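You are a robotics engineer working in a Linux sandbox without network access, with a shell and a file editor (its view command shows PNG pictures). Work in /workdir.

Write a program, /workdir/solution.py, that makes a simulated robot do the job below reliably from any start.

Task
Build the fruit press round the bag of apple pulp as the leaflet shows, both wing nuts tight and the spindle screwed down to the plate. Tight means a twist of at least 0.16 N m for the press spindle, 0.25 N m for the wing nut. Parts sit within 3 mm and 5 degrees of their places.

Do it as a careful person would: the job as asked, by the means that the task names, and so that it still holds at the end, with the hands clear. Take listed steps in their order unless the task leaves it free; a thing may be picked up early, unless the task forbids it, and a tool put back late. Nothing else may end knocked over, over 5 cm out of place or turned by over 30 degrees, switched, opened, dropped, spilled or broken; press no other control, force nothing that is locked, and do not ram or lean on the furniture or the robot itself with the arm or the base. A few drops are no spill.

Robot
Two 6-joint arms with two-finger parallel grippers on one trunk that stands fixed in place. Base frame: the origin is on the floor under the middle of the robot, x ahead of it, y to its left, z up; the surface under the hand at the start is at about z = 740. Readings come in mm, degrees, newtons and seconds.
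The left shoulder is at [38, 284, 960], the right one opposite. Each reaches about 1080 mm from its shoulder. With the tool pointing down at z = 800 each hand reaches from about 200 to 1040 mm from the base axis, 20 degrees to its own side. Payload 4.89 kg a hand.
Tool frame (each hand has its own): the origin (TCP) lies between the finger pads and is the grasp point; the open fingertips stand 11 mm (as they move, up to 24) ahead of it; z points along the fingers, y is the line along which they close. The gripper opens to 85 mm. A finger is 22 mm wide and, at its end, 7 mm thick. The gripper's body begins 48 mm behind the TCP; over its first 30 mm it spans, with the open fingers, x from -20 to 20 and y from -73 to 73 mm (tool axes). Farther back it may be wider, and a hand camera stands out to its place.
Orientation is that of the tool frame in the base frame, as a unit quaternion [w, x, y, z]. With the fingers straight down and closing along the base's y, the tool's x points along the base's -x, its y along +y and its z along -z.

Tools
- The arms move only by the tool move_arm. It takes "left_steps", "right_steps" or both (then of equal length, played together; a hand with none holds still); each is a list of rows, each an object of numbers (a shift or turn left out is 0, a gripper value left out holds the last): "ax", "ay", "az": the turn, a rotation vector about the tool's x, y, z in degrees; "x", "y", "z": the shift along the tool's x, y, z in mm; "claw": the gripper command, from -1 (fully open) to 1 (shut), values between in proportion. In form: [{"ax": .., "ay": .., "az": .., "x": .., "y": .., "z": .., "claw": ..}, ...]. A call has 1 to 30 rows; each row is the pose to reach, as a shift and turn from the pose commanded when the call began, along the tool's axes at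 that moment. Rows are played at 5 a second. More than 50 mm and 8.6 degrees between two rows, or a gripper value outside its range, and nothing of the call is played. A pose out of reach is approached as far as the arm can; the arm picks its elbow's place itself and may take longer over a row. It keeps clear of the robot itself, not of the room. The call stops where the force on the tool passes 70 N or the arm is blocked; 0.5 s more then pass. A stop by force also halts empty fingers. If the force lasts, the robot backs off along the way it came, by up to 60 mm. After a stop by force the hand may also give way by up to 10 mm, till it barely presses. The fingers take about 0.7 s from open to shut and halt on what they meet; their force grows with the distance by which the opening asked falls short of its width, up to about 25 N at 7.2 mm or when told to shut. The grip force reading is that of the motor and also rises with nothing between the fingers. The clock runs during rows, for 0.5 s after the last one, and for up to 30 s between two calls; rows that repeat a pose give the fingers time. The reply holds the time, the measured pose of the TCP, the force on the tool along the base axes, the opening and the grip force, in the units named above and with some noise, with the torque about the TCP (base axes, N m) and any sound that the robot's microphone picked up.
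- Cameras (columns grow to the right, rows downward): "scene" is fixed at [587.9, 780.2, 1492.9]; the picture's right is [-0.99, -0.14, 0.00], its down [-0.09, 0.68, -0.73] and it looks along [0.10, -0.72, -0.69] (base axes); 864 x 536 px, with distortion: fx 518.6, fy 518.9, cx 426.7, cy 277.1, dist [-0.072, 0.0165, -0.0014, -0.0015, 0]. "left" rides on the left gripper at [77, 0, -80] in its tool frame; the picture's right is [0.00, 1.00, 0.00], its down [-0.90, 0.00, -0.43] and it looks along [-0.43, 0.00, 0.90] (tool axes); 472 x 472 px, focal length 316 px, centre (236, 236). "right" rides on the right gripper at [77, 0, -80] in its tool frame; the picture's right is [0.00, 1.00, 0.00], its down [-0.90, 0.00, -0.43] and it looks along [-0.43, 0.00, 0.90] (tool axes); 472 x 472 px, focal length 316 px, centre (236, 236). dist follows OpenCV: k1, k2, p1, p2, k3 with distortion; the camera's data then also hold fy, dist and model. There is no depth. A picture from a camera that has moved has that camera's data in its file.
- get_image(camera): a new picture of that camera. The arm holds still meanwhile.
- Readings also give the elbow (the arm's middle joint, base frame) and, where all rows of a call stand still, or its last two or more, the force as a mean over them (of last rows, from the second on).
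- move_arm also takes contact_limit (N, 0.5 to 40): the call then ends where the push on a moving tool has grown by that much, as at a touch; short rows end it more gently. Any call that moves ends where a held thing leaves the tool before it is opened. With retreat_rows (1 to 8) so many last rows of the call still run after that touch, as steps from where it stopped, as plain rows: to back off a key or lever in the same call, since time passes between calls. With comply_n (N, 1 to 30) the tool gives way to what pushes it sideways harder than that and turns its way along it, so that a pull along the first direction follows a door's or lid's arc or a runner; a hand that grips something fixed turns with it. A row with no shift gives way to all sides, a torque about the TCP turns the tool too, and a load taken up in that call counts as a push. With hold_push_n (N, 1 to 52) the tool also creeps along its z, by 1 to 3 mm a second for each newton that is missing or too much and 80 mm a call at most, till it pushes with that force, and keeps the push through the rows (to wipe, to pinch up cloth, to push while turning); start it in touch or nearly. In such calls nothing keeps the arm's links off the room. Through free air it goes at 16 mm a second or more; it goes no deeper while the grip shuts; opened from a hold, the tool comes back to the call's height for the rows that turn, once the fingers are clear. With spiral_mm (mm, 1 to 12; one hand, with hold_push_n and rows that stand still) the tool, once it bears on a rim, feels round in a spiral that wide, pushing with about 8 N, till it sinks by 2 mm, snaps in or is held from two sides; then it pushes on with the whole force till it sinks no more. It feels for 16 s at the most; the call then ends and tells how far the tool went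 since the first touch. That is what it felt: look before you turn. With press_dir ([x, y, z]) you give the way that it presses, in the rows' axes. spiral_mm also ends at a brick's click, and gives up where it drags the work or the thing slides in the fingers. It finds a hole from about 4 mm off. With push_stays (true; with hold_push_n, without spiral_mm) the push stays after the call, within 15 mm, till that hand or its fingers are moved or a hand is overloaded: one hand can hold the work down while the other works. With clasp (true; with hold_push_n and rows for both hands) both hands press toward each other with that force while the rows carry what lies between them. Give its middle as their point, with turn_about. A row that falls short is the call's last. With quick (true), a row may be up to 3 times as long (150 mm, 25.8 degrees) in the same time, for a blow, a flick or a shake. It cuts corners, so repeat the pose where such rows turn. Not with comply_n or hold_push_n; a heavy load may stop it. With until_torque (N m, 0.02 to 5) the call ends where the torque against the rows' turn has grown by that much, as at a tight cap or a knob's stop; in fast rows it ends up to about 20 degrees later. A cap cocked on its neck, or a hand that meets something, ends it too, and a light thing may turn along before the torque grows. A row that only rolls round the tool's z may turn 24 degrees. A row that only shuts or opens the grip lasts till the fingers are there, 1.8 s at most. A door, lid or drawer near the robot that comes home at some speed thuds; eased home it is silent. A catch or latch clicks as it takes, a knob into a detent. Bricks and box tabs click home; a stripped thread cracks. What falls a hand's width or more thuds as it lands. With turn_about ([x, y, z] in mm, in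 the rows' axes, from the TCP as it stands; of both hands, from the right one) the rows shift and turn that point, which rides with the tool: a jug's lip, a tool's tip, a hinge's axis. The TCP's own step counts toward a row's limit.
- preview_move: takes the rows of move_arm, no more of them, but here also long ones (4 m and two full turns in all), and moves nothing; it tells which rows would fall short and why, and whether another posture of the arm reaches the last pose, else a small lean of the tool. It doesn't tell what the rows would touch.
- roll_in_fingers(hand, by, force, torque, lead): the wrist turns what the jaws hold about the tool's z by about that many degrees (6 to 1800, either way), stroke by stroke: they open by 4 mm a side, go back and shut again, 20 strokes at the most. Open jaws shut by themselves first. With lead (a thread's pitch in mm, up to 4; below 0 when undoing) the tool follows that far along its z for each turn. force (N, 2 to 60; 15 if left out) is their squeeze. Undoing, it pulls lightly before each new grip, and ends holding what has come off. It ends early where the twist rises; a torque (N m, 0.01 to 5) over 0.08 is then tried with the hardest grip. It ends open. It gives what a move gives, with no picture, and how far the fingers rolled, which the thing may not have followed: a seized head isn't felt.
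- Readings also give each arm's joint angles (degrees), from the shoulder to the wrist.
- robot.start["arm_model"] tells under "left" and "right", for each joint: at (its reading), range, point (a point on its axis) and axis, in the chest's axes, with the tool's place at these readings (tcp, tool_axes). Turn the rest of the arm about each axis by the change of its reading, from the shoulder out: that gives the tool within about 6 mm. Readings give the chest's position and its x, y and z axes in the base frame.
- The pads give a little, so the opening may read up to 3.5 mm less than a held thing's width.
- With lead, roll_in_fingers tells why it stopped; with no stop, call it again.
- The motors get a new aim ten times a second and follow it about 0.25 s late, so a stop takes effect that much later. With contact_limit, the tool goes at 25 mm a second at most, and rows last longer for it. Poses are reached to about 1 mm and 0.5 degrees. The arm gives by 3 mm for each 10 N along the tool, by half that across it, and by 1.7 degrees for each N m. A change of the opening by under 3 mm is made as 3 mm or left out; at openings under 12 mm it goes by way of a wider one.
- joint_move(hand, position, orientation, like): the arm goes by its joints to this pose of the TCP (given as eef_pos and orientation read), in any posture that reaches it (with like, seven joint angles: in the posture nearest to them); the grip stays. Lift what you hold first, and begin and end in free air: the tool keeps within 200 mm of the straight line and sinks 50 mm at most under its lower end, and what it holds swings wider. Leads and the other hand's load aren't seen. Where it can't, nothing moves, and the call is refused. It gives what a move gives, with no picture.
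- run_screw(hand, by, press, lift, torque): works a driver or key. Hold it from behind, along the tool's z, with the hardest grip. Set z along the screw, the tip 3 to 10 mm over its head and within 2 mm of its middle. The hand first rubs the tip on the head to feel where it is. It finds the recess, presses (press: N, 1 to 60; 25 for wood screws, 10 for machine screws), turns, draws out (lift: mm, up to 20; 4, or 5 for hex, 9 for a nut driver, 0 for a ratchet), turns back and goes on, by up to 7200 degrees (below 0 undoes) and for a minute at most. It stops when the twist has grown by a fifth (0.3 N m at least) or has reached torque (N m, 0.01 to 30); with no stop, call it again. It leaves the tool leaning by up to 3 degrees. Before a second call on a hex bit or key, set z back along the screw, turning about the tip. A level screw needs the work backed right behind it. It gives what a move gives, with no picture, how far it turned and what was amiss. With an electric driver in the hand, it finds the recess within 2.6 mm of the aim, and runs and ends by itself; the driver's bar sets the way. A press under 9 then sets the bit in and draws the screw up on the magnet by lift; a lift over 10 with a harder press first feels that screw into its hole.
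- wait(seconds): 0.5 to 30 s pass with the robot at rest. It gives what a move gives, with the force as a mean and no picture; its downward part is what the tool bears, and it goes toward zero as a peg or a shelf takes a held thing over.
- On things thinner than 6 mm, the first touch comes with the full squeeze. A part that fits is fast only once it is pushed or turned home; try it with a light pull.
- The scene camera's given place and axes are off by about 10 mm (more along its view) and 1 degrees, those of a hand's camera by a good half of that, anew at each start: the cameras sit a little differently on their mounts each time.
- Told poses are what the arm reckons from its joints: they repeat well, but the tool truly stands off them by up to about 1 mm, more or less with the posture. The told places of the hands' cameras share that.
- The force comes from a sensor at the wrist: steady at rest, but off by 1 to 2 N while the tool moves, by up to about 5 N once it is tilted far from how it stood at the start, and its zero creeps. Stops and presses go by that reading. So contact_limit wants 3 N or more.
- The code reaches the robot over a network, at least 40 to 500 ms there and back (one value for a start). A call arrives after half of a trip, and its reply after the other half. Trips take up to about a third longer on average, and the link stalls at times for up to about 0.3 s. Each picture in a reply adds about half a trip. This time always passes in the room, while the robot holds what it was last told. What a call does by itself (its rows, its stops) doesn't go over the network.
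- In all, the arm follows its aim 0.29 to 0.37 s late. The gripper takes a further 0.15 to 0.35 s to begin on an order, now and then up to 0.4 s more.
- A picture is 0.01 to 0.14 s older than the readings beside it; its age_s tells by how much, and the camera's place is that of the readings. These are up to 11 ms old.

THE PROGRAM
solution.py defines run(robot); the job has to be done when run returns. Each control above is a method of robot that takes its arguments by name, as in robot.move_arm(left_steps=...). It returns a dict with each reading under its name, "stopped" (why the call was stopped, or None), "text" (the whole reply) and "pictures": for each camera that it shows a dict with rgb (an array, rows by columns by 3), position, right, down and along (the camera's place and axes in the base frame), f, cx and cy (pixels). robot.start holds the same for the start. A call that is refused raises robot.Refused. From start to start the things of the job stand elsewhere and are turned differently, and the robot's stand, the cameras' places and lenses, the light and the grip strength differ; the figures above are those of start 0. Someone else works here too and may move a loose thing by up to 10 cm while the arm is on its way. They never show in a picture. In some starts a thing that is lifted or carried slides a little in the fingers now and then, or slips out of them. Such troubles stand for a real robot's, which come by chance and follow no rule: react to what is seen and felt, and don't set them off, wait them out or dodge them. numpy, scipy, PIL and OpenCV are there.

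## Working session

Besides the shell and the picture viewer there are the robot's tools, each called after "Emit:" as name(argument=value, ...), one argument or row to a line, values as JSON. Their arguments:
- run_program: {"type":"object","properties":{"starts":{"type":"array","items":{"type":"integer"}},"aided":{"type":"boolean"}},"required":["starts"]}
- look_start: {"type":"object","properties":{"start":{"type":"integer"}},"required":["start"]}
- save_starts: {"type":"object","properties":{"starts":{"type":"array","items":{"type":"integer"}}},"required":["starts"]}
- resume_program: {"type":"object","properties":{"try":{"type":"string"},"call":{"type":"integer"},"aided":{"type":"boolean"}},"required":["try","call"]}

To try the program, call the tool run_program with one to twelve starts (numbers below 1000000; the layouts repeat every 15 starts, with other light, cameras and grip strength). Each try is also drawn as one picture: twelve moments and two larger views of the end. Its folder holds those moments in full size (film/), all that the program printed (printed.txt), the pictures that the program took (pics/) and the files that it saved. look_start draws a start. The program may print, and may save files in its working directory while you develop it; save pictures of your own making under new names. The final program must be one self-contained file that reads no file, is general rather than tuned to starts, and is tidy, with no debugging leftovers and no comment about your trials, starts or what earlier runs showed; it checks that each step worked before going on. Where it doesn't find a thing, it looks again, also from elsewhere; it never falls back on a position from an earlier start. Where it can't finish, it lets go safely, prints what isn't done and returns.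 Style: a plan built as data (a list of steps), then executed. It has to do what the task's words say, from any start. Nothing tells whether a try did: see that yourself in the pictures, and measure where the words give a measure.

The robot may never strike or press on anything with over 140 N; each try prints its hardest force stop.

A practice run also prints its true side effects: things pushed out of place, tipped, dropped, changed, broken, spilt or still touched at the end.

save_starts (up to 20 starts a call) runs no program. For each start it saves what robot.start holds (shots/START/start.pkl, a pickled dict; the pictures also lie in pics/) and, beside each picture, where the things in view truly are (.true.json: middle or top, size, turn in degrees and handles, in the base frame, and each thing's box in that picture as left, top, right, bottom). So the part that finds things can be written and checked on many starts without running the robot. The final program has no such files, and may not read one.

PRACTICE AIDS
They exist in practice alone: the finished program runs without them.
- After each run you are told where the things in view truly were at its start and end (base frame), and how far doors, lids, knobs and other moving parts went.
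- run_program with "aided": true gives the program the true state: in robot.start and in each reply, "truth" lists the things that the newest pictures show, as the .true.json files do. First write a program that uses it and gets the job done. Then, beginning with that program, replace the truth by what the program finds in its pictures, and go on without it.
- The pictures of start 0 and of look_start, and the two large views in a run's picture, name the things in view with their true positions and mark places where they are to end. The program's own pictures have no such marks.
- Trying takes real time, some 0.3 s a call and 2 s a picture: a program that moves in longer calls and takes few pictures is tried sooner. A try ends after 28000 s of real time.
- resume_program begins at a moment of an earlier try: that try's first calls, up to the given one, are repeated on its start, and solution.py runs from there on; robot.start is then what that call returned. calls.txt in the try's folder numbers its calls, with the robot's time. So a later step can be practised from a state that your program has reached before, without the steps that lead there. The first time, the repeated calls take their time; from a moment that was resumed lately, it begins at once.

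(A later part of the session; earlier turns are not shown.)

```bash
cd /workdir; ls; ls dev; wc -l dev/p*.py
```

```text
dev
pics
runs
shots
solution.py
start0
build.py
devhook.py
drops.py
e1.py
e10.py
e11.py
e12.py
e2.py
e3.py
e4.py
e5.py
e6.py
e7.py
e8.py
e9.py
ed.py
fing.py
fit0.py
geo.py
lay.py
lg.py
lib.py
lib0.py
meas.py
mont.py
mounts.pkl
options.json
p1_base.py
p2_edges.py
p3_parts.py
p4_see.py
p5_plan.py
p6_arm.py
p7_job.py
stats.py
sv.py
t_drop.py
t_find.py
t_hand.py
t_maps.py
t_plan.py
x_arm.py
x_vis.py
   152 dev/p1_base.py
   210 dev/p2_edges.py
   110 dev/p3_parts.py
   345 dev/p4_see.py
   516 dev/p5_plan.py
   141 dev/p6_arm.py
   536 dev/p7_job.py
  2010 total
```

```bash
cd /workdir; cat /tmp/v10.py; cat dev/t_drop.py; cat dev/p5_plan.py
```

```text
import sys; sys.argv=sys.argv[:1]; exec(open('/workdir/dev/t_drop.py').read())
for run,name in (('024_start16','put wing nut 2'),('024_start19','put wing nut 2')):
    sc,d=state(run,name); seat=next(s for s in SEATS if s not in sc.seated); print(run,sc.pan.pose[:2,3],yaw_of(sc.pan.pose),[(p.kind,p.pose[:3,3]) for p in sc.loose])
    leg=next_leg(sc,seat); print(leg and (leg.hand,leg.goal[:3,3],tilt(leg.grasp.pose)))
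    if '19' in run:
        sc.loose=[p for p in sc.loose if p.kind!='nut']; t=time.time(); goal=handy_place(sc,sc.pan.pose[:3,3]); w=way_to_pull(sc,goal); print(goal[:2,3],w[0],w[1].width,time.time()-t)
import sys; sys.path.insert(0,'/workdir/dev')
args=sys.argv[1:]; sys.argv=sys.argv[:1]; import lib; real_scene=lib.scene_of; exec(open('/workdir/dev/t_plan.py').read())
def state(run,name):
    for f in sorted(glob.glob(f'/workdir/runs/{run}/state/*')):
        sc,d=real_scene(f)
        if d['name'].startswith(name): return sc,d
rng=np.random.default_rng(1)
CASES={'nut':('put wing nut 2','nut',lying(7.5,10,98)),'spindle':('put the spindle','spindle',lying(8,48.5,87,6)),'edge':('put stave 8','stave',lying(15,46,roll=90)),'flat':('put stave 8','stave',lying(5,46)),'bag':('put the bag','bag',lying(28.5,33))}
for case in args:
  name,kind,rest=CASES[case]; res=[]
  for run in ('024_start0','024_start2','024_start5','024_start9','024_start18','024_start22'):
    for k in range(4):
        sc,d=state(run,name); seat=next(s for s in SEATS if s not in sc.seated); part=next(p for p in sc.loose if p.kind==kind); room=sc.room(part); src=part.pose[:2,3].copy()
        for _ in range(500):
            u=rng.uniform(0,0.85); xy=src*(1-u)+sc.pan.pose[:2,3]*u+rng.normal(0,30,2); part.pose=stand(*xy,TABLE,rng.uniform(0,360))@rest
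            pts=carry(part.pose,skin_of(kind,5))
            if room.heights[cells_of(pts)].max()==0 and sc.table[cells_of(pts)].all(): break
        o=[]; t=time.time(); at={h:parking(h) for h in HANDS}; yaw=yaw_of(part.pose); unc=0
        try:
            for _ in range(5):
                if seat in sc.seated: break
                leg=next_leg(sc,seat)
                if leg: do(sc,leg,at,o); continue
                if unc or norm(middle_of(part)[:2,3]-sc.pan.pose[:2,3])>210: o.append('NONE'); break
                unc=1; goal=handy_place(sc,middle_of(part)[:3,3])
                while (leg:=leg_out_of_the_way(sc,goal)): do(sc,leg,at,o)
                h,g=way_to_pull(sc,goal); o.append(f'PULL{h[0]}w{g.width} {(goal-sc.pan.pose)[:2,3]}'); sc.move_press(goal); part=next(p for p in sc.loose if p.kind==kind)
        except Trouble as e: o.append('FAIL '+str(e))
        print(case,run[9:],xy.round(),f'y{yaw:.0f} d{norm(xy-d["pan"][:2,3]):.0f} {time.time()-t:.0f}s',*o,flush=True)


# ---------------------------------------------------------------- grasps

@dataclass(eq=False)
class Grasp:
    pose: np.ndarray    # the TCP in the part's frame
    width: float        # of the part between the pads
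    opening: float      # of the fingers as they come and go
    cost: float
    fits: bool          # exact enough to put the part into its seat
    spin: float = 0     # by which the closing fingers turn the part on the table


def grasp_family(bases, lowest, depth, width, opening, tilts, cost=0.0, fits=90, spins=(0,)):
    """Grasps down the z axis of each base that close along its y, the fingertips reaching down to `lowest`.

    They tilt about a point `depth` behind the tips; those tilted by no more than `fits` may seat the part.
    """
    grasps = []
    for base, yaw, tilt, spin in itertools.product(bases, (0, 180), sorted({sign * tilt for tilt in tilts for sign in (1, -1)}), spins):
        pivot = lowest + depth * np.cos(np.radians(tilt)) + 8 * np.sin(np.radians(abs(tilt)))
        pose = base @ shift(z=pivot) @ pointing(yaw, tilt) @ shift(z=depth - finger_tip(width))
        grasps.append(Grasp(pose, width, opening, cost + abs(abs(tilt) - tilts[0]) / 25 + max(tilt - 30, 0) / 30, abs(tilt) <= fits, spin))
    return grasps


def spins(step, span=360):
    return [turn(Z * angle) for angle in range(0, span, step)]


def lying_bases(height, tilt=90.0):
    """Bases on a part's axis whose z points up when the part lies on its front or its back."""
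    return [spin @ shift(z=height) @ turn(X * -tilt) @ turn(Z * 90) for spin in spins(180)]


@dataclass
class Handling:
    grasps: list
    twins: list         # turns that leave the part fit for its seat
    over: float = 0     # height over the seat where it is clear of the press
    entry: float = 0    # height over the seat just before it begins to enter
    home: float = 0     # a part that stops no higher than this over its seat has gone in
    guides: tuple = ()  # what shows best where the seat is
    lift: float = 10    # how far it has to rise to come free of where it rests


UPRIGHT, END_FOR_END = np.eye(4), shift(z=92) @ turn(X * 180)
HANDLING = {
    "pan": Handling(grasp_family([socket_pose(UPRIGHT, k) for k in range(8)], 3.5, 6, 16, 24, (0, 15)), [UPRIGHT], lift=0),
    "bag": Handling(grasp_family([UPRIGHT], 33, 15, 57, 76, (0, 12, 24, 36))
                    + grasp_family([turn(Z * 90)], 33, 15, 74, 85, (0, 12, 24, 36), 3, fits=-1)
                    + grasp_family(lying_bases(33), -12, 15, 74, 85, (45, 35, 55, 20, 0), 3, fits=-1), spins(180), 42, 26, 22, ("pan",), 20),
    "stave": Handling(grasp_family([UPRIGHT, END_FOR_END], 70.5, 8, 10, 24, (0, 15, 30, 45), fits=30)
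                      + grasp_family([UPRIGHT, END_FOR_END], 70.5, 8, 10, 38, (15, 30), 1.3, 30, (-25, 25))
                      + grasp_family(lying_bases(46) + lying_bases(70) + lying_bases(22), -3, 5, 30, 44, (45, 30, 38, 52, 60, 68), 1, fits=0)
                      + grasp_family(lying_bases(46) + lying_bases(78) + lying_bases(14), -3, 5, 30, 38, (0, 15), 3, fits=-1)
                      + grasp_family(lying_bases(46), -3, 5, 30, 76, (45, 60), 4, 0, (-40, 40))
                      + grasp_family([turn(Z * 90) @ base for base in lying_bases(46)], -5, 8, 10, 24, (45, 30, 15, 0), 3, fits=-1),
                      spins(180) + [END_FOR_END @ spin for spin in spins(180)], 100, 21, 7, ("pan",)),
    "hoop": Handling(grasp_family([spin @ shift(y=53.5) for spin in spins(20)], 4.4, 6, 20, 40, (0, 12, 24, 36)), spins(15), 34, 19, 6, ("pan", "stave")),
    "plate": Handling(grasp_family(spins(20, 180), 22.4, 10, 30, 44, (0, 12, 24, 36)), spins(15), 46, 34, 14, ("pan", "hoop")),
    "beam": Handling(grasp_family([UPRIGHT], 4.3, 8, 36, 52, (0, 12, 24, 36)), spins(180), 40, 29, 6),
    "nut": Handling(grasp_family([UPRIGHT], 3.2, 5, 16.5, 36, (0, 12, 24, 36, 48), fits=0)
                    + grasp_family([turn(Z * 20), turn(Z * -20)], 3.2, 5, 16.5, 36, (12, 24, 36, 48), 1, fits=-1)
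                    + grasp_family([turn(Z * 90)], 8, 6, 39, 54, (0, 12, 24, 36, 48), 0.5, fits=-1)
                    + grasp_family(lying_bases(16, 98), -4.5, 5, 39, 54, (44, 38, 50, 20, 0), 3, fits=-1)
                    + grasp_family(lying_bases(16, 98), -3, 5, 39, 48, (44, 38, 50, 20, 0), 4.5, fits=-1)
                    + grasp_family([base @ turn(Z * 90) for base in lying_bases(9)], -5, 5, 16, 30, (0, 20, 40), 6, fits=-1),
                    spins(15), 16, 6, 9, ("pan", "beam")),
    "spindle": Handling(grasp_family([UPRIGHT], 78.3, 10, 20, 40, (0, 12, 24))
                        + grasp_family([turn(Z * angle) for angle in range(60, 121, 10)], 41.5, 16, 12, 28, (60, 66), 1.5)
                        + grasp_family(lying_bases(57, 87), -6.3, 6, 12, 28, (27, 20, 36, 0), 3)
                        + grasp_family([base @ turn(Z * 90) @ shift(side * 27) for base in lying_bases(88, 87) for side in (-1, 1)],
                                       -7, 6, 12.6, 26, (0, 20, 40), 4, fits=-1), spins(10), 18, 7, 10, ("beam",), 45),
}
PRESS_GRASPS = (grasp_family([turn(Z * angle) @ shift(0, 83, 58) @ turn(X * -28) for angle in (*range(-40, 41, 10), 140, 160, 200, 220)], -7, 5, 9, 18, (0,))
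                + [Grasp(spin @ shift(104, 0, 45) @ pointing(180, 45) @ shift(z=-14), 26, 44, 0, False) for spin in spins(180)])
SET_DOWN = 20.0


@dataclass
class Thread:
    pitch: float
    catch: float        # the turn that lets it catch
    travel: float       # from there to where it is tight
    twist: float        # what to tighten it to
    opening: float      # of the fingers as they go back for a new stroke
    rise: float         # of the hand meanwhile


THREADS = {"nut": Thread(1.25, 72, 7.5, 0.42, 52, 0), "spindle": Thread(5, 16, 25.5, 0.34, 85, 13)}
ROLL_SENSE = {"left": -1, "right": 1}


@dataclass(eq=False)
class Seat:
    """A part's place in the pan's frame."""
    name: str
    kind: str
    pose: np.ndarray


SEATS = ([Seat("the bag in the pan", "bag", shift(z=PAN_FLOOR))]
         + [Seat(f"stave {k + 1} in its socket", "stave", socket_pose(UPRIGHT, k)) for k in range(8)]
         + [Seat("the hoop on the staves", "hoop", shift(z=129)), Seat("the plate on the bag", "plate", shift(z=116)),
            Seat("the beam on the posts", "beam", shift(z=165))]
         + [Seat(f"wing nut {k + 1} on its post", "nut", shift(side * POST, 0, STUD_TOP - 1)) for k, side in enumerate((-1, 1))]
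         + [Seat("the spindle in the beam", "spindle", shift(z=185))])


# ---------------------------------------------------------------- room and routes

@functools.lru_cache(maxsize=None)
def gripper_points(opening):
    return np.vstack([solid.skin(5) for solid in finger_solids(opening)] + [solid.skin(8) for solid in HAND_SOLIDS])


def tool_points(opening, kind=None, held=None):
    """Points on the gripper, and on the part that it holds, in the tool frame."""
    points = gripper_points(round(opening))
    return points if kind is None else np.vstack([points, carry(held, skin_of(kind, 5))])


class Room:
    """The space over the table that is free."""

    def __init__(self, heights):
        self.heights = heights
        self.close = TABLE + 1.5 + cv2.dilate(heights, disc(2))
        self.ample = TABLE + 14 + cv2.dilate(heights, np.ones((27, 27)))
        coarse = cv2.dilate(heights, np.ones((5, 5)))[::5, ::5]
        self.tops = np.c_[CORNER + 5 * CELL * np.argwhere(coarse > 0), TABLE + coarse[coarse > 0]]

    def admits(self, hand, tool, points, ample=False):
        """Whether the tool with these points on it, and the wrist behind it, touch nothing."""
        points = carry(tool, points)
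        if (points[:, 2] < (self.ample if ample else self.close)[cells_of(points)]).any():
            return False
        elbow, *wrist = arm_shape(hand, solve_arm(hand, tool)[0])[1]
        links = np.vstack([wrist, np.linspace(wrist[0], elbow, 5)[1:3]])
        offsets = links[:, None] - self.tops[self.tops[:, 2] > links[:, 2].min() - 80]
        return bool(links[:, 2].min() > TABLE + 80 and (norm(np.maximum(offsets, [-np.inf, -np.inf, 0])) > (80 if ample else 68)).all())

    def covers(self, part):
        """Whether something lies over the part."""
        points = carry(part.pose, skin_of(part.kind, 5))
        return bool((TABLE + self.heights[cells_of(points)] > points[:, 2].max() + 3).any())


def foot_of(hand):
    return carry(MIRROR[hand], ARM_FOOT)


def at_ease(hand, *poses):
    """Whether the arm reaches these poses with something to spare."""
    return all(joints_for(hand, pose, spare=5) is not None for pose in poses)


def climb(hand, pose, points, floor):
    """Poses up from here till the points clear the floor, drawn in toward the shoulder where the arm is too short."""
    rise = max(floor - carry(pose, points)[:, 2].min(), 0)
    inward, count = unit((foot_of(hand) - pose[:3, 3]) * [1, 1, 0]), int(np.ceil(rise / 24))
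    poses = [pose]
    for _ in range(count):
        pose = shift(z=rise / count) @ pose
        while solve_arm(hand, pose)[1] > MAX_STRETCH - 1.5:
            pose = shift(*inward * 1.5) @ pose
        poses.append(pose)
    return poses


def climb_is_free(room, hand, poses, points):
    return all(room.admits(hand, pose, points) for pose in poses if norm(pose[:2, 3] - poses[0][:2, 3]) > 1)


def sweep(hand, start, goal, step):
    """Poses on the way by the joints from one pose to another, without the first."""
    first, last = solve_arm(hand, start)[0], solve_arm(hand, goal)[0]
    distance, angle = gap(start, goal)
    count = int(max(distance / 6, angle, abs(last - first).max())) + 2
    fine = [start] + [arm_shape(hand, joints)[0] for joints in np.linspace(first, last, count)[1:-1]] + [goal]
    poses = [start]
    for pose, following in zip(fine[1:], fine[2:]):
        distance, angle = gap(poses[-1], following)
        if distance > step or angle > 8:
            poses.append(pose)
    return poses[1:] + [goal]


def route(room, hand, start, goal, points, step):
    """A free way between two tool poses: up, across and down."""
    for floor in TABLE + np.array([120, 165, 210, 255, 305]):
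        up, down = climb(hand, start, points, floor), climb(hand, goal, points, floor)
        across = sweep(hand, up[-1], down[-1], step)
        if (climb_is_free(room, hand, up, points) and climb_is_free(room, hand, down, points)
                and all(joints_for(hand, pose) is not None and room.admits(hand, pose, points, True) for pose in across)):
            return up[1:] + up[-1:] * (len(up) > 1) + across + down[::-1]
    raise Trouble("there is no free way for the arm")


def low_route(room, hand, start, goal, points):
    """A free way that keeps a held part just over what lies under it, so that it has not far to fall; or None."""
    way = [start] + sweep(hand, start, goal, 22)
    lowest = np.array([pose[2, 3] + (room.ample[cells_of(at)] - at[:, 2]).max() for pose in way for at in [carry(pose, points)]])
    rows = np.arange(len(way))
    for extra in (6, 40):
        needs = lowest + extra
        needs[[0, -1]] = np.maximum(needs[[0, -1]], [start[2, 3], goal[2, 3]])
        poses = [shift(z=height - pose[2, 3]) @ pose for pose, height in zip(way, (needs - 20 * abs(rows[:, None] - rows)).max(1))]
        if all(joints_for(hand, pose, spare=2) is not None and room.admits(hand, pose, points, True) for pose in poses):
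            return between(start, poses[0], 24) + poses + between(poses[-1], goal, 24)
    return None


# ---------------------------------------------------------------- planning what carries what

@dataclass
class Leg:
    """One hand takes a part and puts it somewhere: into a seat, or on the table if there is none."""
    part: Part
    hand: str
    grasp: Grasp
    goal: np.ndarray
    seat: Seat = None


@dataclass
class Scene:
    """What is known to be on the table."""
    pan: Part = None
    seated: dict = field(default_factory=dict)
    loose: list = field(default_factory=list)
    clutter: np.ndarray = field(default_factory=lambda: np.zeros(CELLS, np.float32))
    fixtures: np.ndarray = None
    table: np.ndarray = None
    tried: dict = field(default_factory=collections.Counter)

    @property
    def press(self):
        return [self.pan, *self.seated.values()] if self.pan else []
< truncated lines 277-297 >
            pose = shift(z=-15 * askew) @ pose @ shift(z=46) @ turn(X * pitch * (abs(pitch) < 3)) @ shift(z=-46)
        clearance = carry(pose, skin_of(part.kind, 5))[:, 2].min() - TABLE
        pose = shift(z=-clearance * (clearance < 3)) @ pose
    if grasp.spin and abs(pose[2, :3]).max() > 0.98:
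        pivot = shift(*carry(pose @ grasp.pose, 17 * Z))
        pose = pivot @ turn(Z * grasp.spin) @ inverse(pivot) @ pose
    return pose


def backed_off(tool, letting_go=False):
    """The pose from which the fingers slide in, or to which they slide out."""
    return tool @ shift(z=-70 if tool[2, 2] > -0.55 else -28 if letting_go and tool[2, 2] < -0.8 else -45)


def can_come_and_go(room, hand, tool, back, grasp):
    """Whether the open fingers can slide between these poses, and shut at the first."""
    return (room.admits(hand, tool, tool_points(grasp.width))
            and all(room.admits(hand, pose, tool_points(grasp.opening)) for pose in [tool] + between(tool, back, 16)))


def drawn_out(room, part, tool):
    """Where the tool takes a part first: straight up, or back along its fingers from under something."""
    return backed_off(tool) if room.covers(part) else shift(z=HANDLING[part.kind].lift) @ tool


def can_take(room, hand, part, grasp):
    tool = taken_at(part, grasp) @ grasp.pose
    if tool[2, 2] > -0.35 or not at_ease(hand, tool, backed_off(tool)) or not can_come_and_go(room, hand, tool, backed_off(tool), grasp):
        return False
    free, points = drawn_out(room, part, tool), tool_points(grasp.width, part.kind, inverse(grasp.pose))
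    return at_ease(hand, free) and climb_is_free(room, hand, climb(hand, free, points, TABLE + 120), points)


def reaches_goal(hand, goal, grasp, over):
    tool = goal @ grasp.pose
    return tool[2, 2] < -0.35 and at_ease(hand, shift(z=over) @ tool, tool, backed_off(tool, True))


def can_put(room, hand, kind, goal, grasp, over):
    tool = goal @ grasp.pose
    if not reaches_goal(hand, goal, grasp, over) or not can_come_and_go(room, hand, tool, backed_off(tool, True), grasp):
        return False
    points = tool_points(grasp.width, kind, inverse(grasp.pose))
    return climb_is_free(room, hand, climb(hand, shift(z=over) @ tool, points, TABLE + 210), points)


def ways_to_take(room, part):
    grasps = sorted(HANDLING[part.kind].grasps, key=lambda grasp: grasp.cost)
    return [(hand, grasp) for grasp in grasps for hand in HANDS if can_take(room, hand, part, grasp)]


def seatings(kind, goal):
    """The poses through which a part goes in its seat while it is held."""
    return [goal, goal @ turn(Z * -THREADS[kind].catch)] if kind in THREADS else [goal]


def way_to_seat(room, hand, grasp, seat, pan):
    """The best of the poses in which this grasp can put a part into the seat, or None."""
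    handling = HANDLING[seat.kind]
    goals = [pan @ seat.pose @ twin for twin in handling.twins if grasp.fits]
    goals = [goal for goal in goals if reaches_goal(hand, goal, grasp, handling.over)]

    def awkwardness(goal):
        joints, stretch = solve_arm(hand, goal @ grasp.pose)
        wanted = -90 * ROLL_SENSE[hand] if seat.kind in THREADS and lean_of(grasp.pose) > 179 else 0
        return abs(joints[5] - wanted) + abs(joints[4] - 90) + 2 * max(stretch - 780, 0)

    return next((goal for goal in sorted(goals, key=awkwardness)
                 if all(can_put(room, hand, seat.kind, pose, grasp, handling.over) for pose in seatings(seat.kind, goal))), None)


def free_spots(scene, room, part, rest, step, keep_out=np.False_):
    """Poses for a part that rests in this way on bare table, the handiest first."""
    radius = norm(carry(rest, skin_of(part.kind, 5))[:, :2]).max()
    bare = np.uint8((room.heights == 0) & (scene.table > 0) & ~keep_out)
    clearance = cv2.distanceTransform(np.pad(bare, 1), cv2.DIST_L2, 5)[1:-1, 1:-1] * CELL
    places = np.stack(np.meshgrid(np.arange(630, 930, step), np.arange(-500, 620, step)), -1).reshape(-1, 2)
    spare = clearance[cells_of(places)] - min(radius, 30)
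    cost = norm(places - scene.pan.pose[:2, 3]) + 0.3 * norm(places - part.pose[:2, 3]) - 5 * np.minimum(spare, 65)
    for place in places[spare > 18][np.argsort(cost[spare > 18])][:400]:
        for yaw in range(0, 360, 30):
            pose = stand(*place, TABLE, yaw) @ rest
            if clearance[cells_of(carry(pose, skin_of(part.kind, 8)))].min() > 18:
                yield pose


def way_to_table(scene, room, part, takes, seat=None, keep_out=np.False_):
    """A leg that stands the part up where a hand can take it on to the seat, if one is given; or None."""
    handling = HANDLING[part.kind]
    plain = [(hand, grasp) for grasp in handling.grasps for hand in HANDS if grasp.fits and grasp.cost < 0.5]
    onward = [(hand, grasp) for hand, grasp in plain if seat is None or way_to_seat(room, hand, grasp, seat, scene.pan.pose) is not None]
    ends = [UPRIGHT, END_FOR_END] if part.kind == "stave" else [UPRIGHT]
    takes = [(hand, grasp) for hand, grasp in takes if any((end @ grasp.pose)[2, 2] < -0.35 for end in ends)]
    for count in (6, 40):
        for spot in free_spots(scene, room, part, UPRIGHT, 15.0, keep_out) if takes and onward and part.kind != "spindle" else ():
            if all(norm(foot_of(hand)[:2] - spot[:2, 3]) > 890 for hand in {hand for hand, _ in onward}):
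                continue
            ways = ((hand, grasp, spot @ end) for hand, grasp in takes[:count] for end in ends if can_put(room, hand, part.kind, spot @ end, grasp, SET_DOWN))
            way = next(ways, None)
            if way and any(can_take(room, hand, Part(part.kind, spot), grasp) for hand, grasp in onward):
                return Leg(part, *way)
    return None


def straight_way(scene, room, part, takes, seat):
    """A leg that brings the part into the seat, or None."""
    ways = ((hand, grasp, way_to_seat(room, hand, grasp, seat, scene.pan.pose)) for hand, grasp in takes)
    return next((Leg(part, *way, seat) for way in ways if way[2] is not None), None)


def way_to_lay(scene, room, part, takes, seat):
    """A leg that lays the part on its side in another place or direction, from where it can go on; or None."""
    for rest in (look.rest for look in LOOKS if look.kind == part.kind and lean_of(look.rest) > 45 and takes):
        for spot in itertools.islice(free_spots(scene, room, part, rest, 45.0), 360):
            ways = ((hand, grasp, spot @ side) for hand, grasp in takes[:30] for side in spins(180) if can_put(room, hand, part.kind, spot @ side, grasp, SET_DOWN))
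            way, laid = next(ways, None), Part(part.kind, spot)
            onward = [take for take in ways_to_take(room, laid) if take[1].cost < 3.5] if way else []
            if onward and (straight_way(scene, room, laid, onward, seat) or way_to_table(scene, room, laid, onward, seat)):
                return Leg(part, *way)
    return None


def next_leg(scene, seat):
    """The next leg on the cheapest way of a loose part into the seat, or None; grasps that were tried in vain cost more."""
    options = []
    for part in (part for part in scene.loose if part.kind == seat.kind):
        room = scene.room(part)
        takes = sorted(ways_to_take(room, part), key=lambda take: take[1].cost + scene.tried[take])
        leg = straight_way(scene, room, part, takes, seat)
        cost = 8 * room.covers(part) + norm(part.pose[:2, 3] - scene.pan.pose[:2, 3]) / 600 + (leg.grasp.cost if leg else 4)
        options.append((cost, leg, (scene, room, part, takes, seat)))
    legs = (leg or way_to_table(*case) or way_to_lay(*case) for _, leg, case in sorted(options, key=lambda option: option[0]))
    return next(filter(None, legs), None)


def pan_is_handy(scene, pan, seats, spindle_takes, spare):
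    """Whether, with the pan at this pose, an upright hand gets over every seat and the spindle can be brought."""
    staves = [part.pose[:3, 3] for part in scene.loose if part.kind == "stave"] or [pan[:3, 3]]
    stave_hand = min(HANDS, key=lambda hand: norm(foot_of(hand) - np.mean(staves, 0)))
    for seat in seats:
        handling = HANDLING[seat.kind]
        over = shift(z=max(handling.over, 28)) @ pan @ seat.pose @ next(grasp.pose for grasp in handling.grasps if grasp.cost == 0)
        hands = {"stave": [stave_hand], "nut": HANDS, "spindle": HANDS}.get(seat.kind)
        if hands and all(solve_arm(hand, over)[1] > MAX_STRETCH - spare for hand in hands):
            return False
        if seat.kind == "spindle" and spindle_takes and not any(
                all(solve_arm(hand, shift(z=handling.over) @ pose @ grasp.pose)[1] < MAX_STRETCH - spare and reaches_goal(hand, pose, grasp, handling.over)
                    for pose in seatings(seat.kind, goal))
                for hand, grasp in spindle_takes for goal in [pan @ seat.pose @ twin for twin in handling.twins[::2]]):
            return False
    return True


def swept_by_pan(start, goal):
    """The cells that the pan's feet may cross on a straight way, and those that its upper parts cross."""
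    feet, whole = np.zeros((2, *CELLS), np.uint8)
    for pose in [start] + between(start, goal, 8, 4):
        row, column = cells_of(pose[:3, 3])
        cv2.circle(feet, (int(column), int(row)), int((PAN_RADIUS + 5) / CELL), 1, -1)
        whole[cells_of(carry(pose, skin_of("pan", 5)))] = 1
    return feet > 0, cv2.dilate(whole, disc(7)) > 0


def newly_swept(start, goal):
    """The same, less those that the pan covers to begin with."""
    (feet, whole), (under, around) = swept_by_pan(start, goal), swept_by_pan(start, start)
    return feet & ~under, whole & ~(under | around)


def in_pans_way(scene, feet, whole):
    """The loose parts that the pan would meet in these cells."""
    skins = [(part, carry(part.pose, skin_of(part.kind, 5))) for part in scene.loose]
    return [part for part, points in skins if (feet[cells_of(points)] | whole[cells_of(points)] & (points[:, 2] > TABLE + 35)).any()]


def handy_place(scene, shunned=None):
    """The nearest pose of the pan that is handy, that it can be pulled to, and that is well away from a shunned point."""
    start, seats = scene.pan.pose, [seat for seat in SEATS if seat not in scene.seated]
    spindles = [part for part in scene.loose if part.kind == "spindle"]
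    takes = [take for take in ways_to_take(Room(scene.clutter), spindles[0]) if take[1].fits] if spindles else []
    takes = [take for hand in HANDS for take in [take for take in takes if take[0] == hand][::-3][:6]]
    if shunned is None and pan_is_handy(scene, start, seats, takes, 7):
        return start
    moves = np.array(list(itertools.product(range(-240, 161, 10), range(-240, 241, 10), [0] if scene.seated else range(-60, 61, 10))))
    costs = norm(moves[:, :2]) + 1.3 * abs(moves[:, 2])
    if shunned is not None:
        distances = norm(start[:2, 3] + moves[:, :2] - shunned[:2])
        costs = np.where(distances > norm(start[:2, 3] - shunned[:2]) + 45, costs + 3 * np.maximum(165 - distances, 0), np.inf)
    inland = cv2.distanceTransform(scene.table, cv2.DIST_L2, 5) * CELL
    movable = functools.lru_cache(None)(lambda part: part.kind != "spindle" and bool(ways_to_take(scene.room(part), part)))
    best, best_cost = None, np.inf
    for cost, (dx, dy, spin) in sorted(zip(costs, moves.tolist())):
        if cost >= best_cost:
            break
        goal = shift(dx, dy) @ start @ turn(Z * spin)
        if inland[cells_of(goal[:3, 3])] < PAN_RADIUS + 10 or not pan_is_handy(scene, goal, seats, takes, 18):
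            continue
        feet, whole = newly_swept(start, goal)
        if (scene.clutter[feet] > 0).any() or (scene.clutter[whole] > 35).any():
            continue
        blockers = in_pans_way(scene, feet, whole)
        if cost + 50 * len(blockers) < best_cost and all(map(movable, blockers)) and (not scene.seated or way_to_pull(scene, goal, blockers)):
            best, best_cost = goal, cost + 50 * len(blockers)
    if best is None:
        raise Trouble("there is no place within reach for the pan")
    return best


def leg_out_of_the_way(scene, goal):
    """A leg that moves a part which the pan would meet, or which the press built at this pose would shut in; or None."""
    moving = goal is not scene.pan.pose
    blockers = in_pans_way(scene, *newly_swept(scene.pan.pose, goal)) if moving else []
    for part in blockers + [part for part in scene.loose if part.kind != "spindle"]:
        last = max(k for k, seat in enumerate(SEATS) if seat.kind == part.kind)
        press = np.maximum(scene.clutter, height_map([Part("pan", goal)] + [Part(seat.kind, goal @ seat.pose) for seat in SEATS[:last]]))
        if part in blockers or not ways_to_take(Room(press), part):
            room = scene.room(part)
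            later = Room(np.maximum(room.heights, press))
            leg = way_to_table(scene, later, part, ways_to_take(room, part), None, np.logical_or(*swept_by_pan(scene.pan.pose, goal)))
            if leg:
                return leg
    if blockers:
        raise Trouble(f"a {blockers[0].kind} cannot be got out of the pan's way")
    return None


def view_of_press(room, hand, pan):
    """A tool pose from which the camera sees both posts, side by side."""
    middle = carry(pan, 165 * Z)
    axis = np.cross(unit((middle - foot_of(hand)) * [1, 1, 0]), Z)
    for tilt, distance in itertools.product(range(0, 41, 10), (110, 160)):
        poses = [shift(*middle) @ turn(axis * tilt) @ pointing(yaw_of(pan) + spin) @ shift(z=-distance) for spin in (90, -90)]
        poses = [pose for pose in poses if at_ease(hand, pose) and room.admits(hand, pose, tool_points(85), True)]
        if poses:
            return min(poses, key=lambda pose: abs(solve_arm(hand, pose)[0][5]))
    raise Trouble(f"the {hand} camera cannot get over the press")


def way_to_pull(scene, goal, without=()):
    """A hand and a grasp that can pull the pan to this pose, or None: on a socket while it is empty, else on its rim or a lug."""
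    start, others = scene.pan.pose, scene.room(*scene.press, *without)
    room = others if scene.seated else scene.room()
    ahead = unit(goal[:3, 3] - start[:3, 3]) @ start[:3, :3]
    if scene.seated:
        leads = [(unit(grasp.pose[:3, 3] * [1, 1, 0]) @ ahead, grasp) for grasp in PRESS_GRASPS]
        costs = [(-abs(lead + 0.02), grasp) for lead, grasp in leads if abs(lead) > 0.93]
    else:
        costs = [(grasp.cost - grasp.pose[:3, 3] @ ahead / 50, grasp) for grasp in HANDLING["pan"].grasps]
    for (_, grasp), hand in itertools.product(sorted(costs, key=lambda entry: entry[0]), HANDS):
        tool, tools = start @ grasp.pose, [pose @ grasp.pose for pose in between(start, goal, 12, 6)]
        if (at_ease(hand, tool, backed_off(tool), *tools, backed_off(tools[-1], True)) and can_come_and_go(room, hand, tool, backed_off(tool), grasp)
                and all(others.admits(hand, pose, tool_points(grasp.opening)) for pose in tools)):
            return hand, grasp
    return None
```

```bash
cd /workdir; sed -n 268,300p dev/p5_plan.py; cat dev/p6_arm.py
```

```text
        pose = pivot @ turn(Z * grasp.spin) @ inverse(pivot) @ pose
    return pose


def backed_off(tool, letting_go=False):
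    """The pose from which the fingers slide in, or to which they slide out."""
    return tool @ shift(z=-70 if tool[2, 2] > -0.55 else -28 if letting_go and tool[2, 2] < -0.8 else -45)


def can_come_and_go(room, hand, tool, back, grasp):
    """Whether the open fingers can slide between these poses, and shut at the first."""
    return (room.admits(hand, tool, tool_points(grasp.width))
            and all(room.admits(hand, pose, tool_points(grasp.opening)) for pose in [tool] + between(tool, back, 16)))


def drawn_out(room, part, tool):
    """Where the tool takes a part first: straight up, or back along its fingers from under something."""
    return backed_off(tool) if room.covers(part) else shift(z=HANDLING[part.kind].lift) @ tool


def can_take(room, hand, part, grasp):
    tool = taken_at(part, grasp) @ grasp.pose
    if tool[2, 2] > -0.35 or not at_ease(hand, tool, backed_off(tool)) or not can_come_and_go(room, hand, tool, backed_off(tool), grasp):
        return False
    free, points = drawn_out(room, part, tool), tool_points(grasp.width, part.kind, inverse(grasp.pose))
    return at_ease(hand, free) and climb_is_free(room, hand, climb(hand, free, points, TABLE + 120), points)


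def reaches_goal(hand, goal, grasp, over):
    tool = goal @ grasp.pose
    return tool[2, 2] < -0.35 and at_ease(hand, shift(z=over) @ tool, tool, backed_off(tool, True))




# ---------------------------------------------------------------- the arms

class Arm:
    """One arm with its gripper and camera, commanded by poses in the base frame."""

    def __init__(self, robot, hand):
        self.robot, self.hand = robot, hand
        self.mount = self.tint = None
        self.part = self.held = self.grasp = self.origin = None
        self.read(robot.start)
        self.aim = self.pose

    def read(self, reply):
        w, *xyz = reply[f"{self.hand}_orientation"]
        self.pose = shift(*reply[f"{self.hand}_eef_pos"])
        self.pose[:3, :3] = Rotation.from_quat([*xyz, w]).as_matrix()
        self.force = np.array(reply.get(f"{self.hand}_mean force", reply[f"{self.hand}_force"]), float)
        self.twist = reply[f"{self.hand}_wrist_torque"][2]
        self.opening = reply[f"{self.hand}_opening"]
        self.stopped = reply.get("stopped")
        DEV.reply(self, reply)  #dev

    def send(self, rows, end, **options):
        """Play rows that end at this pose; tells whether they ran to their end."""
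        self.read(self.robot.move_arm(**{f"{self.hand}_steps": rows}, **options))
        self.aim = self.pose if self.stopped or "hold_push_n" in options else end
        if self.part:
            self.part.pose = self.pose @ self.held
            if self.opening < self.grasp.width - 5.5:
                kind, self.part = self.part.kind, None
                raise Trouble(f"the {kind} has left the fingers")
        return not self.stopped

    def play(self, poses, opening=None, **options):
        while poses:
            count = sum(1 for _ in itertools.takewhile(lambda pose: gap(self.aim, pose)[1] < 170, poses[:30]))
            changes = [inverse(self.aim) @ pose for pose in poses[:count]]
            rows = [dict(zip(("x", "y", "z", "ax", "ay", "az"), np.r_[change[:3, 3], rotvec(change)].round(3).tolist())) for change in changes]
            if opening is not None:
                rows[0]["claw"] = claw(opening)
            if not self.send(rows, poses[count - 1], **options):
                return False
            poses = poses[count:]
        return True

    def line(self, goal, step=15, **options):
        return self.play(between(self.aim, goal, step, 5) + [goal], **options)

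    def move(self, poses, opening=None):
        """Go through free air."""
        distance, angle = gap(self.aim, self.pose)
        if distance > 1.5 or angle > 1:
            self.aim = self.pose
        rows = between(self.aim, poses[0], 25) + [row for a, b in zip(poses, poses[1:] + poses[-1:]) for row in between(a, b, 48, 8.4)]
        arrived = self.play(rows, opening)
        distance, angle = gap(self.pose, poses[-1])
        if not arrived or distance > 8 or angle > 4:
            DEV.log("   MOVE FAILED", arrived, distance, angle, self.stopped, self.pose[:3, 3], poses[-1][:3, 3], self.force, self.opening)  #dev
            raise Trouble(f"the {self.hand} arm did not get where it was sent")

    def place(self, goal):
        """Go the short way through free air to a pose, and correct what the joints say is left."""
        self.move(between(self.aim, goal, 12, 4))
        for _ in range(2):
            distance, angle = gap(self.pose, goal)
            if distance > 1.1 or angle > 0.6:
                self.aim = self.pose
                self.play([goal, goal])

    def grip(self, opening):
        self.send([{"claw": claw(opening)}], self.aim)

    def roll(self, angle, sink=0.0, step=20.0, **options):
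        """Turn about the fingers' axis, clockwise as seen from the wrist, and follow along it."""
        if abs(self.rolled + angle) > MAX_ROLL:
            raise Trouble(f"the {self.hand} wrist cannot roll so far")
        shares = np.linspace(0, 1, int(np.clip(np.ceil(abs(angle) / step), 1, 30)) + 1)[1:].tolist()
        rows = [{"az": angle * share, "z": sink * share} for share in shares]
        return self.send(rows, self.aim @ shift(z=sink) @ turn(Z * angle), **options)

    def rest(self):
        self.read(self.robot.wait(seconds=0.5))

    def steady_twist(self, count=4):
        """The twist about the vertical, as a mean of several readings."""
        readings = []
        for _ in range(count):
            self.rest()
            readings.append(self.twist)
        return float(np.mean(readings))

    @property
    def rolled(self):
        """How far the wrist stands clockwise of its middle."""
        return float(solve_arm(self.hand, self.aim)[0][5] * ROLL_SENSE[self.hand])

    def points(self, opening=None):
        opening = self.opening if opening is None else opening
        return tool_points(opening, self.part.kind, self.held) if self.part else tool_points(opening)

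    def snap(self):
        shot = self.robot.get_image(camera=self.hand)["pictures"][self.hand]
        shot = DEV.snap(self)  #dev:replace
        return shot

    def develop(self, shot):
        """A picture with the camera's true pose, the fingers masked out."""
        told = shift(*shot["position"])
        told[:3, :3] = Rotation.from_matrix(np.stack([shot["right"], shot["down"], shot["along"]], 1)).as_matrix()
        picture = Picture(shot["rgb"], told @ inverse(CAMERA_MOUNT) @ self.mount, shot["f"], (shot["cx"], shot["cy"]), self.tint)
        mask_gripper(picture, self.mount, self.opening)
        return picture

    def picture(self):
        return self.develop(self.snap())


def claw(opening):
    return float(np.clip(1 - 2 * opening / 85, -1, 1))


def mirrored(hand, pose):
    return MIRROR[hand] @ pose @ MIRROR[hand]


def parking(hand):
    return mirrored(hand, shift(520, 560, 1080) @ pointing())


def survey_poses(hand, number):
    """Tool poses from which one hand sees its half of the table; each round has others."""
    poses = []
    aside, spin, height = [(0, 0, 1060), (-100, -50, 1045), (-50, -110, 1050)][number]
    for radius, yaw, tilt, sides in ((0, 0, 5, (690, 470, 250, 30)), (790, 75, 0, (60, 260, 480, 700)), (885, 150, 12, (700, 480, 260, 60))):
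        for y in np.clip(np.add(sides, aside), 0, None):
            x = ARM_FOOT[0] + np.sqrt(radius ** 2 - (y - ARM_FOOT[1]) ** 2) if radius else 660 + aside / 2
            swing = np.degrees(np.arctan2(y - ARM_FOOT[1], x - ARM_FOOT[0])) if radius else 0
            poses.append(mirrored(hand, shift(x, y, height) @ turn(Z * swing) @ turn(-Y * tilt) @ pointing(yaw + spin)))
    return [pose for pose in poses if joints_for(hand, pose) is not None]
```

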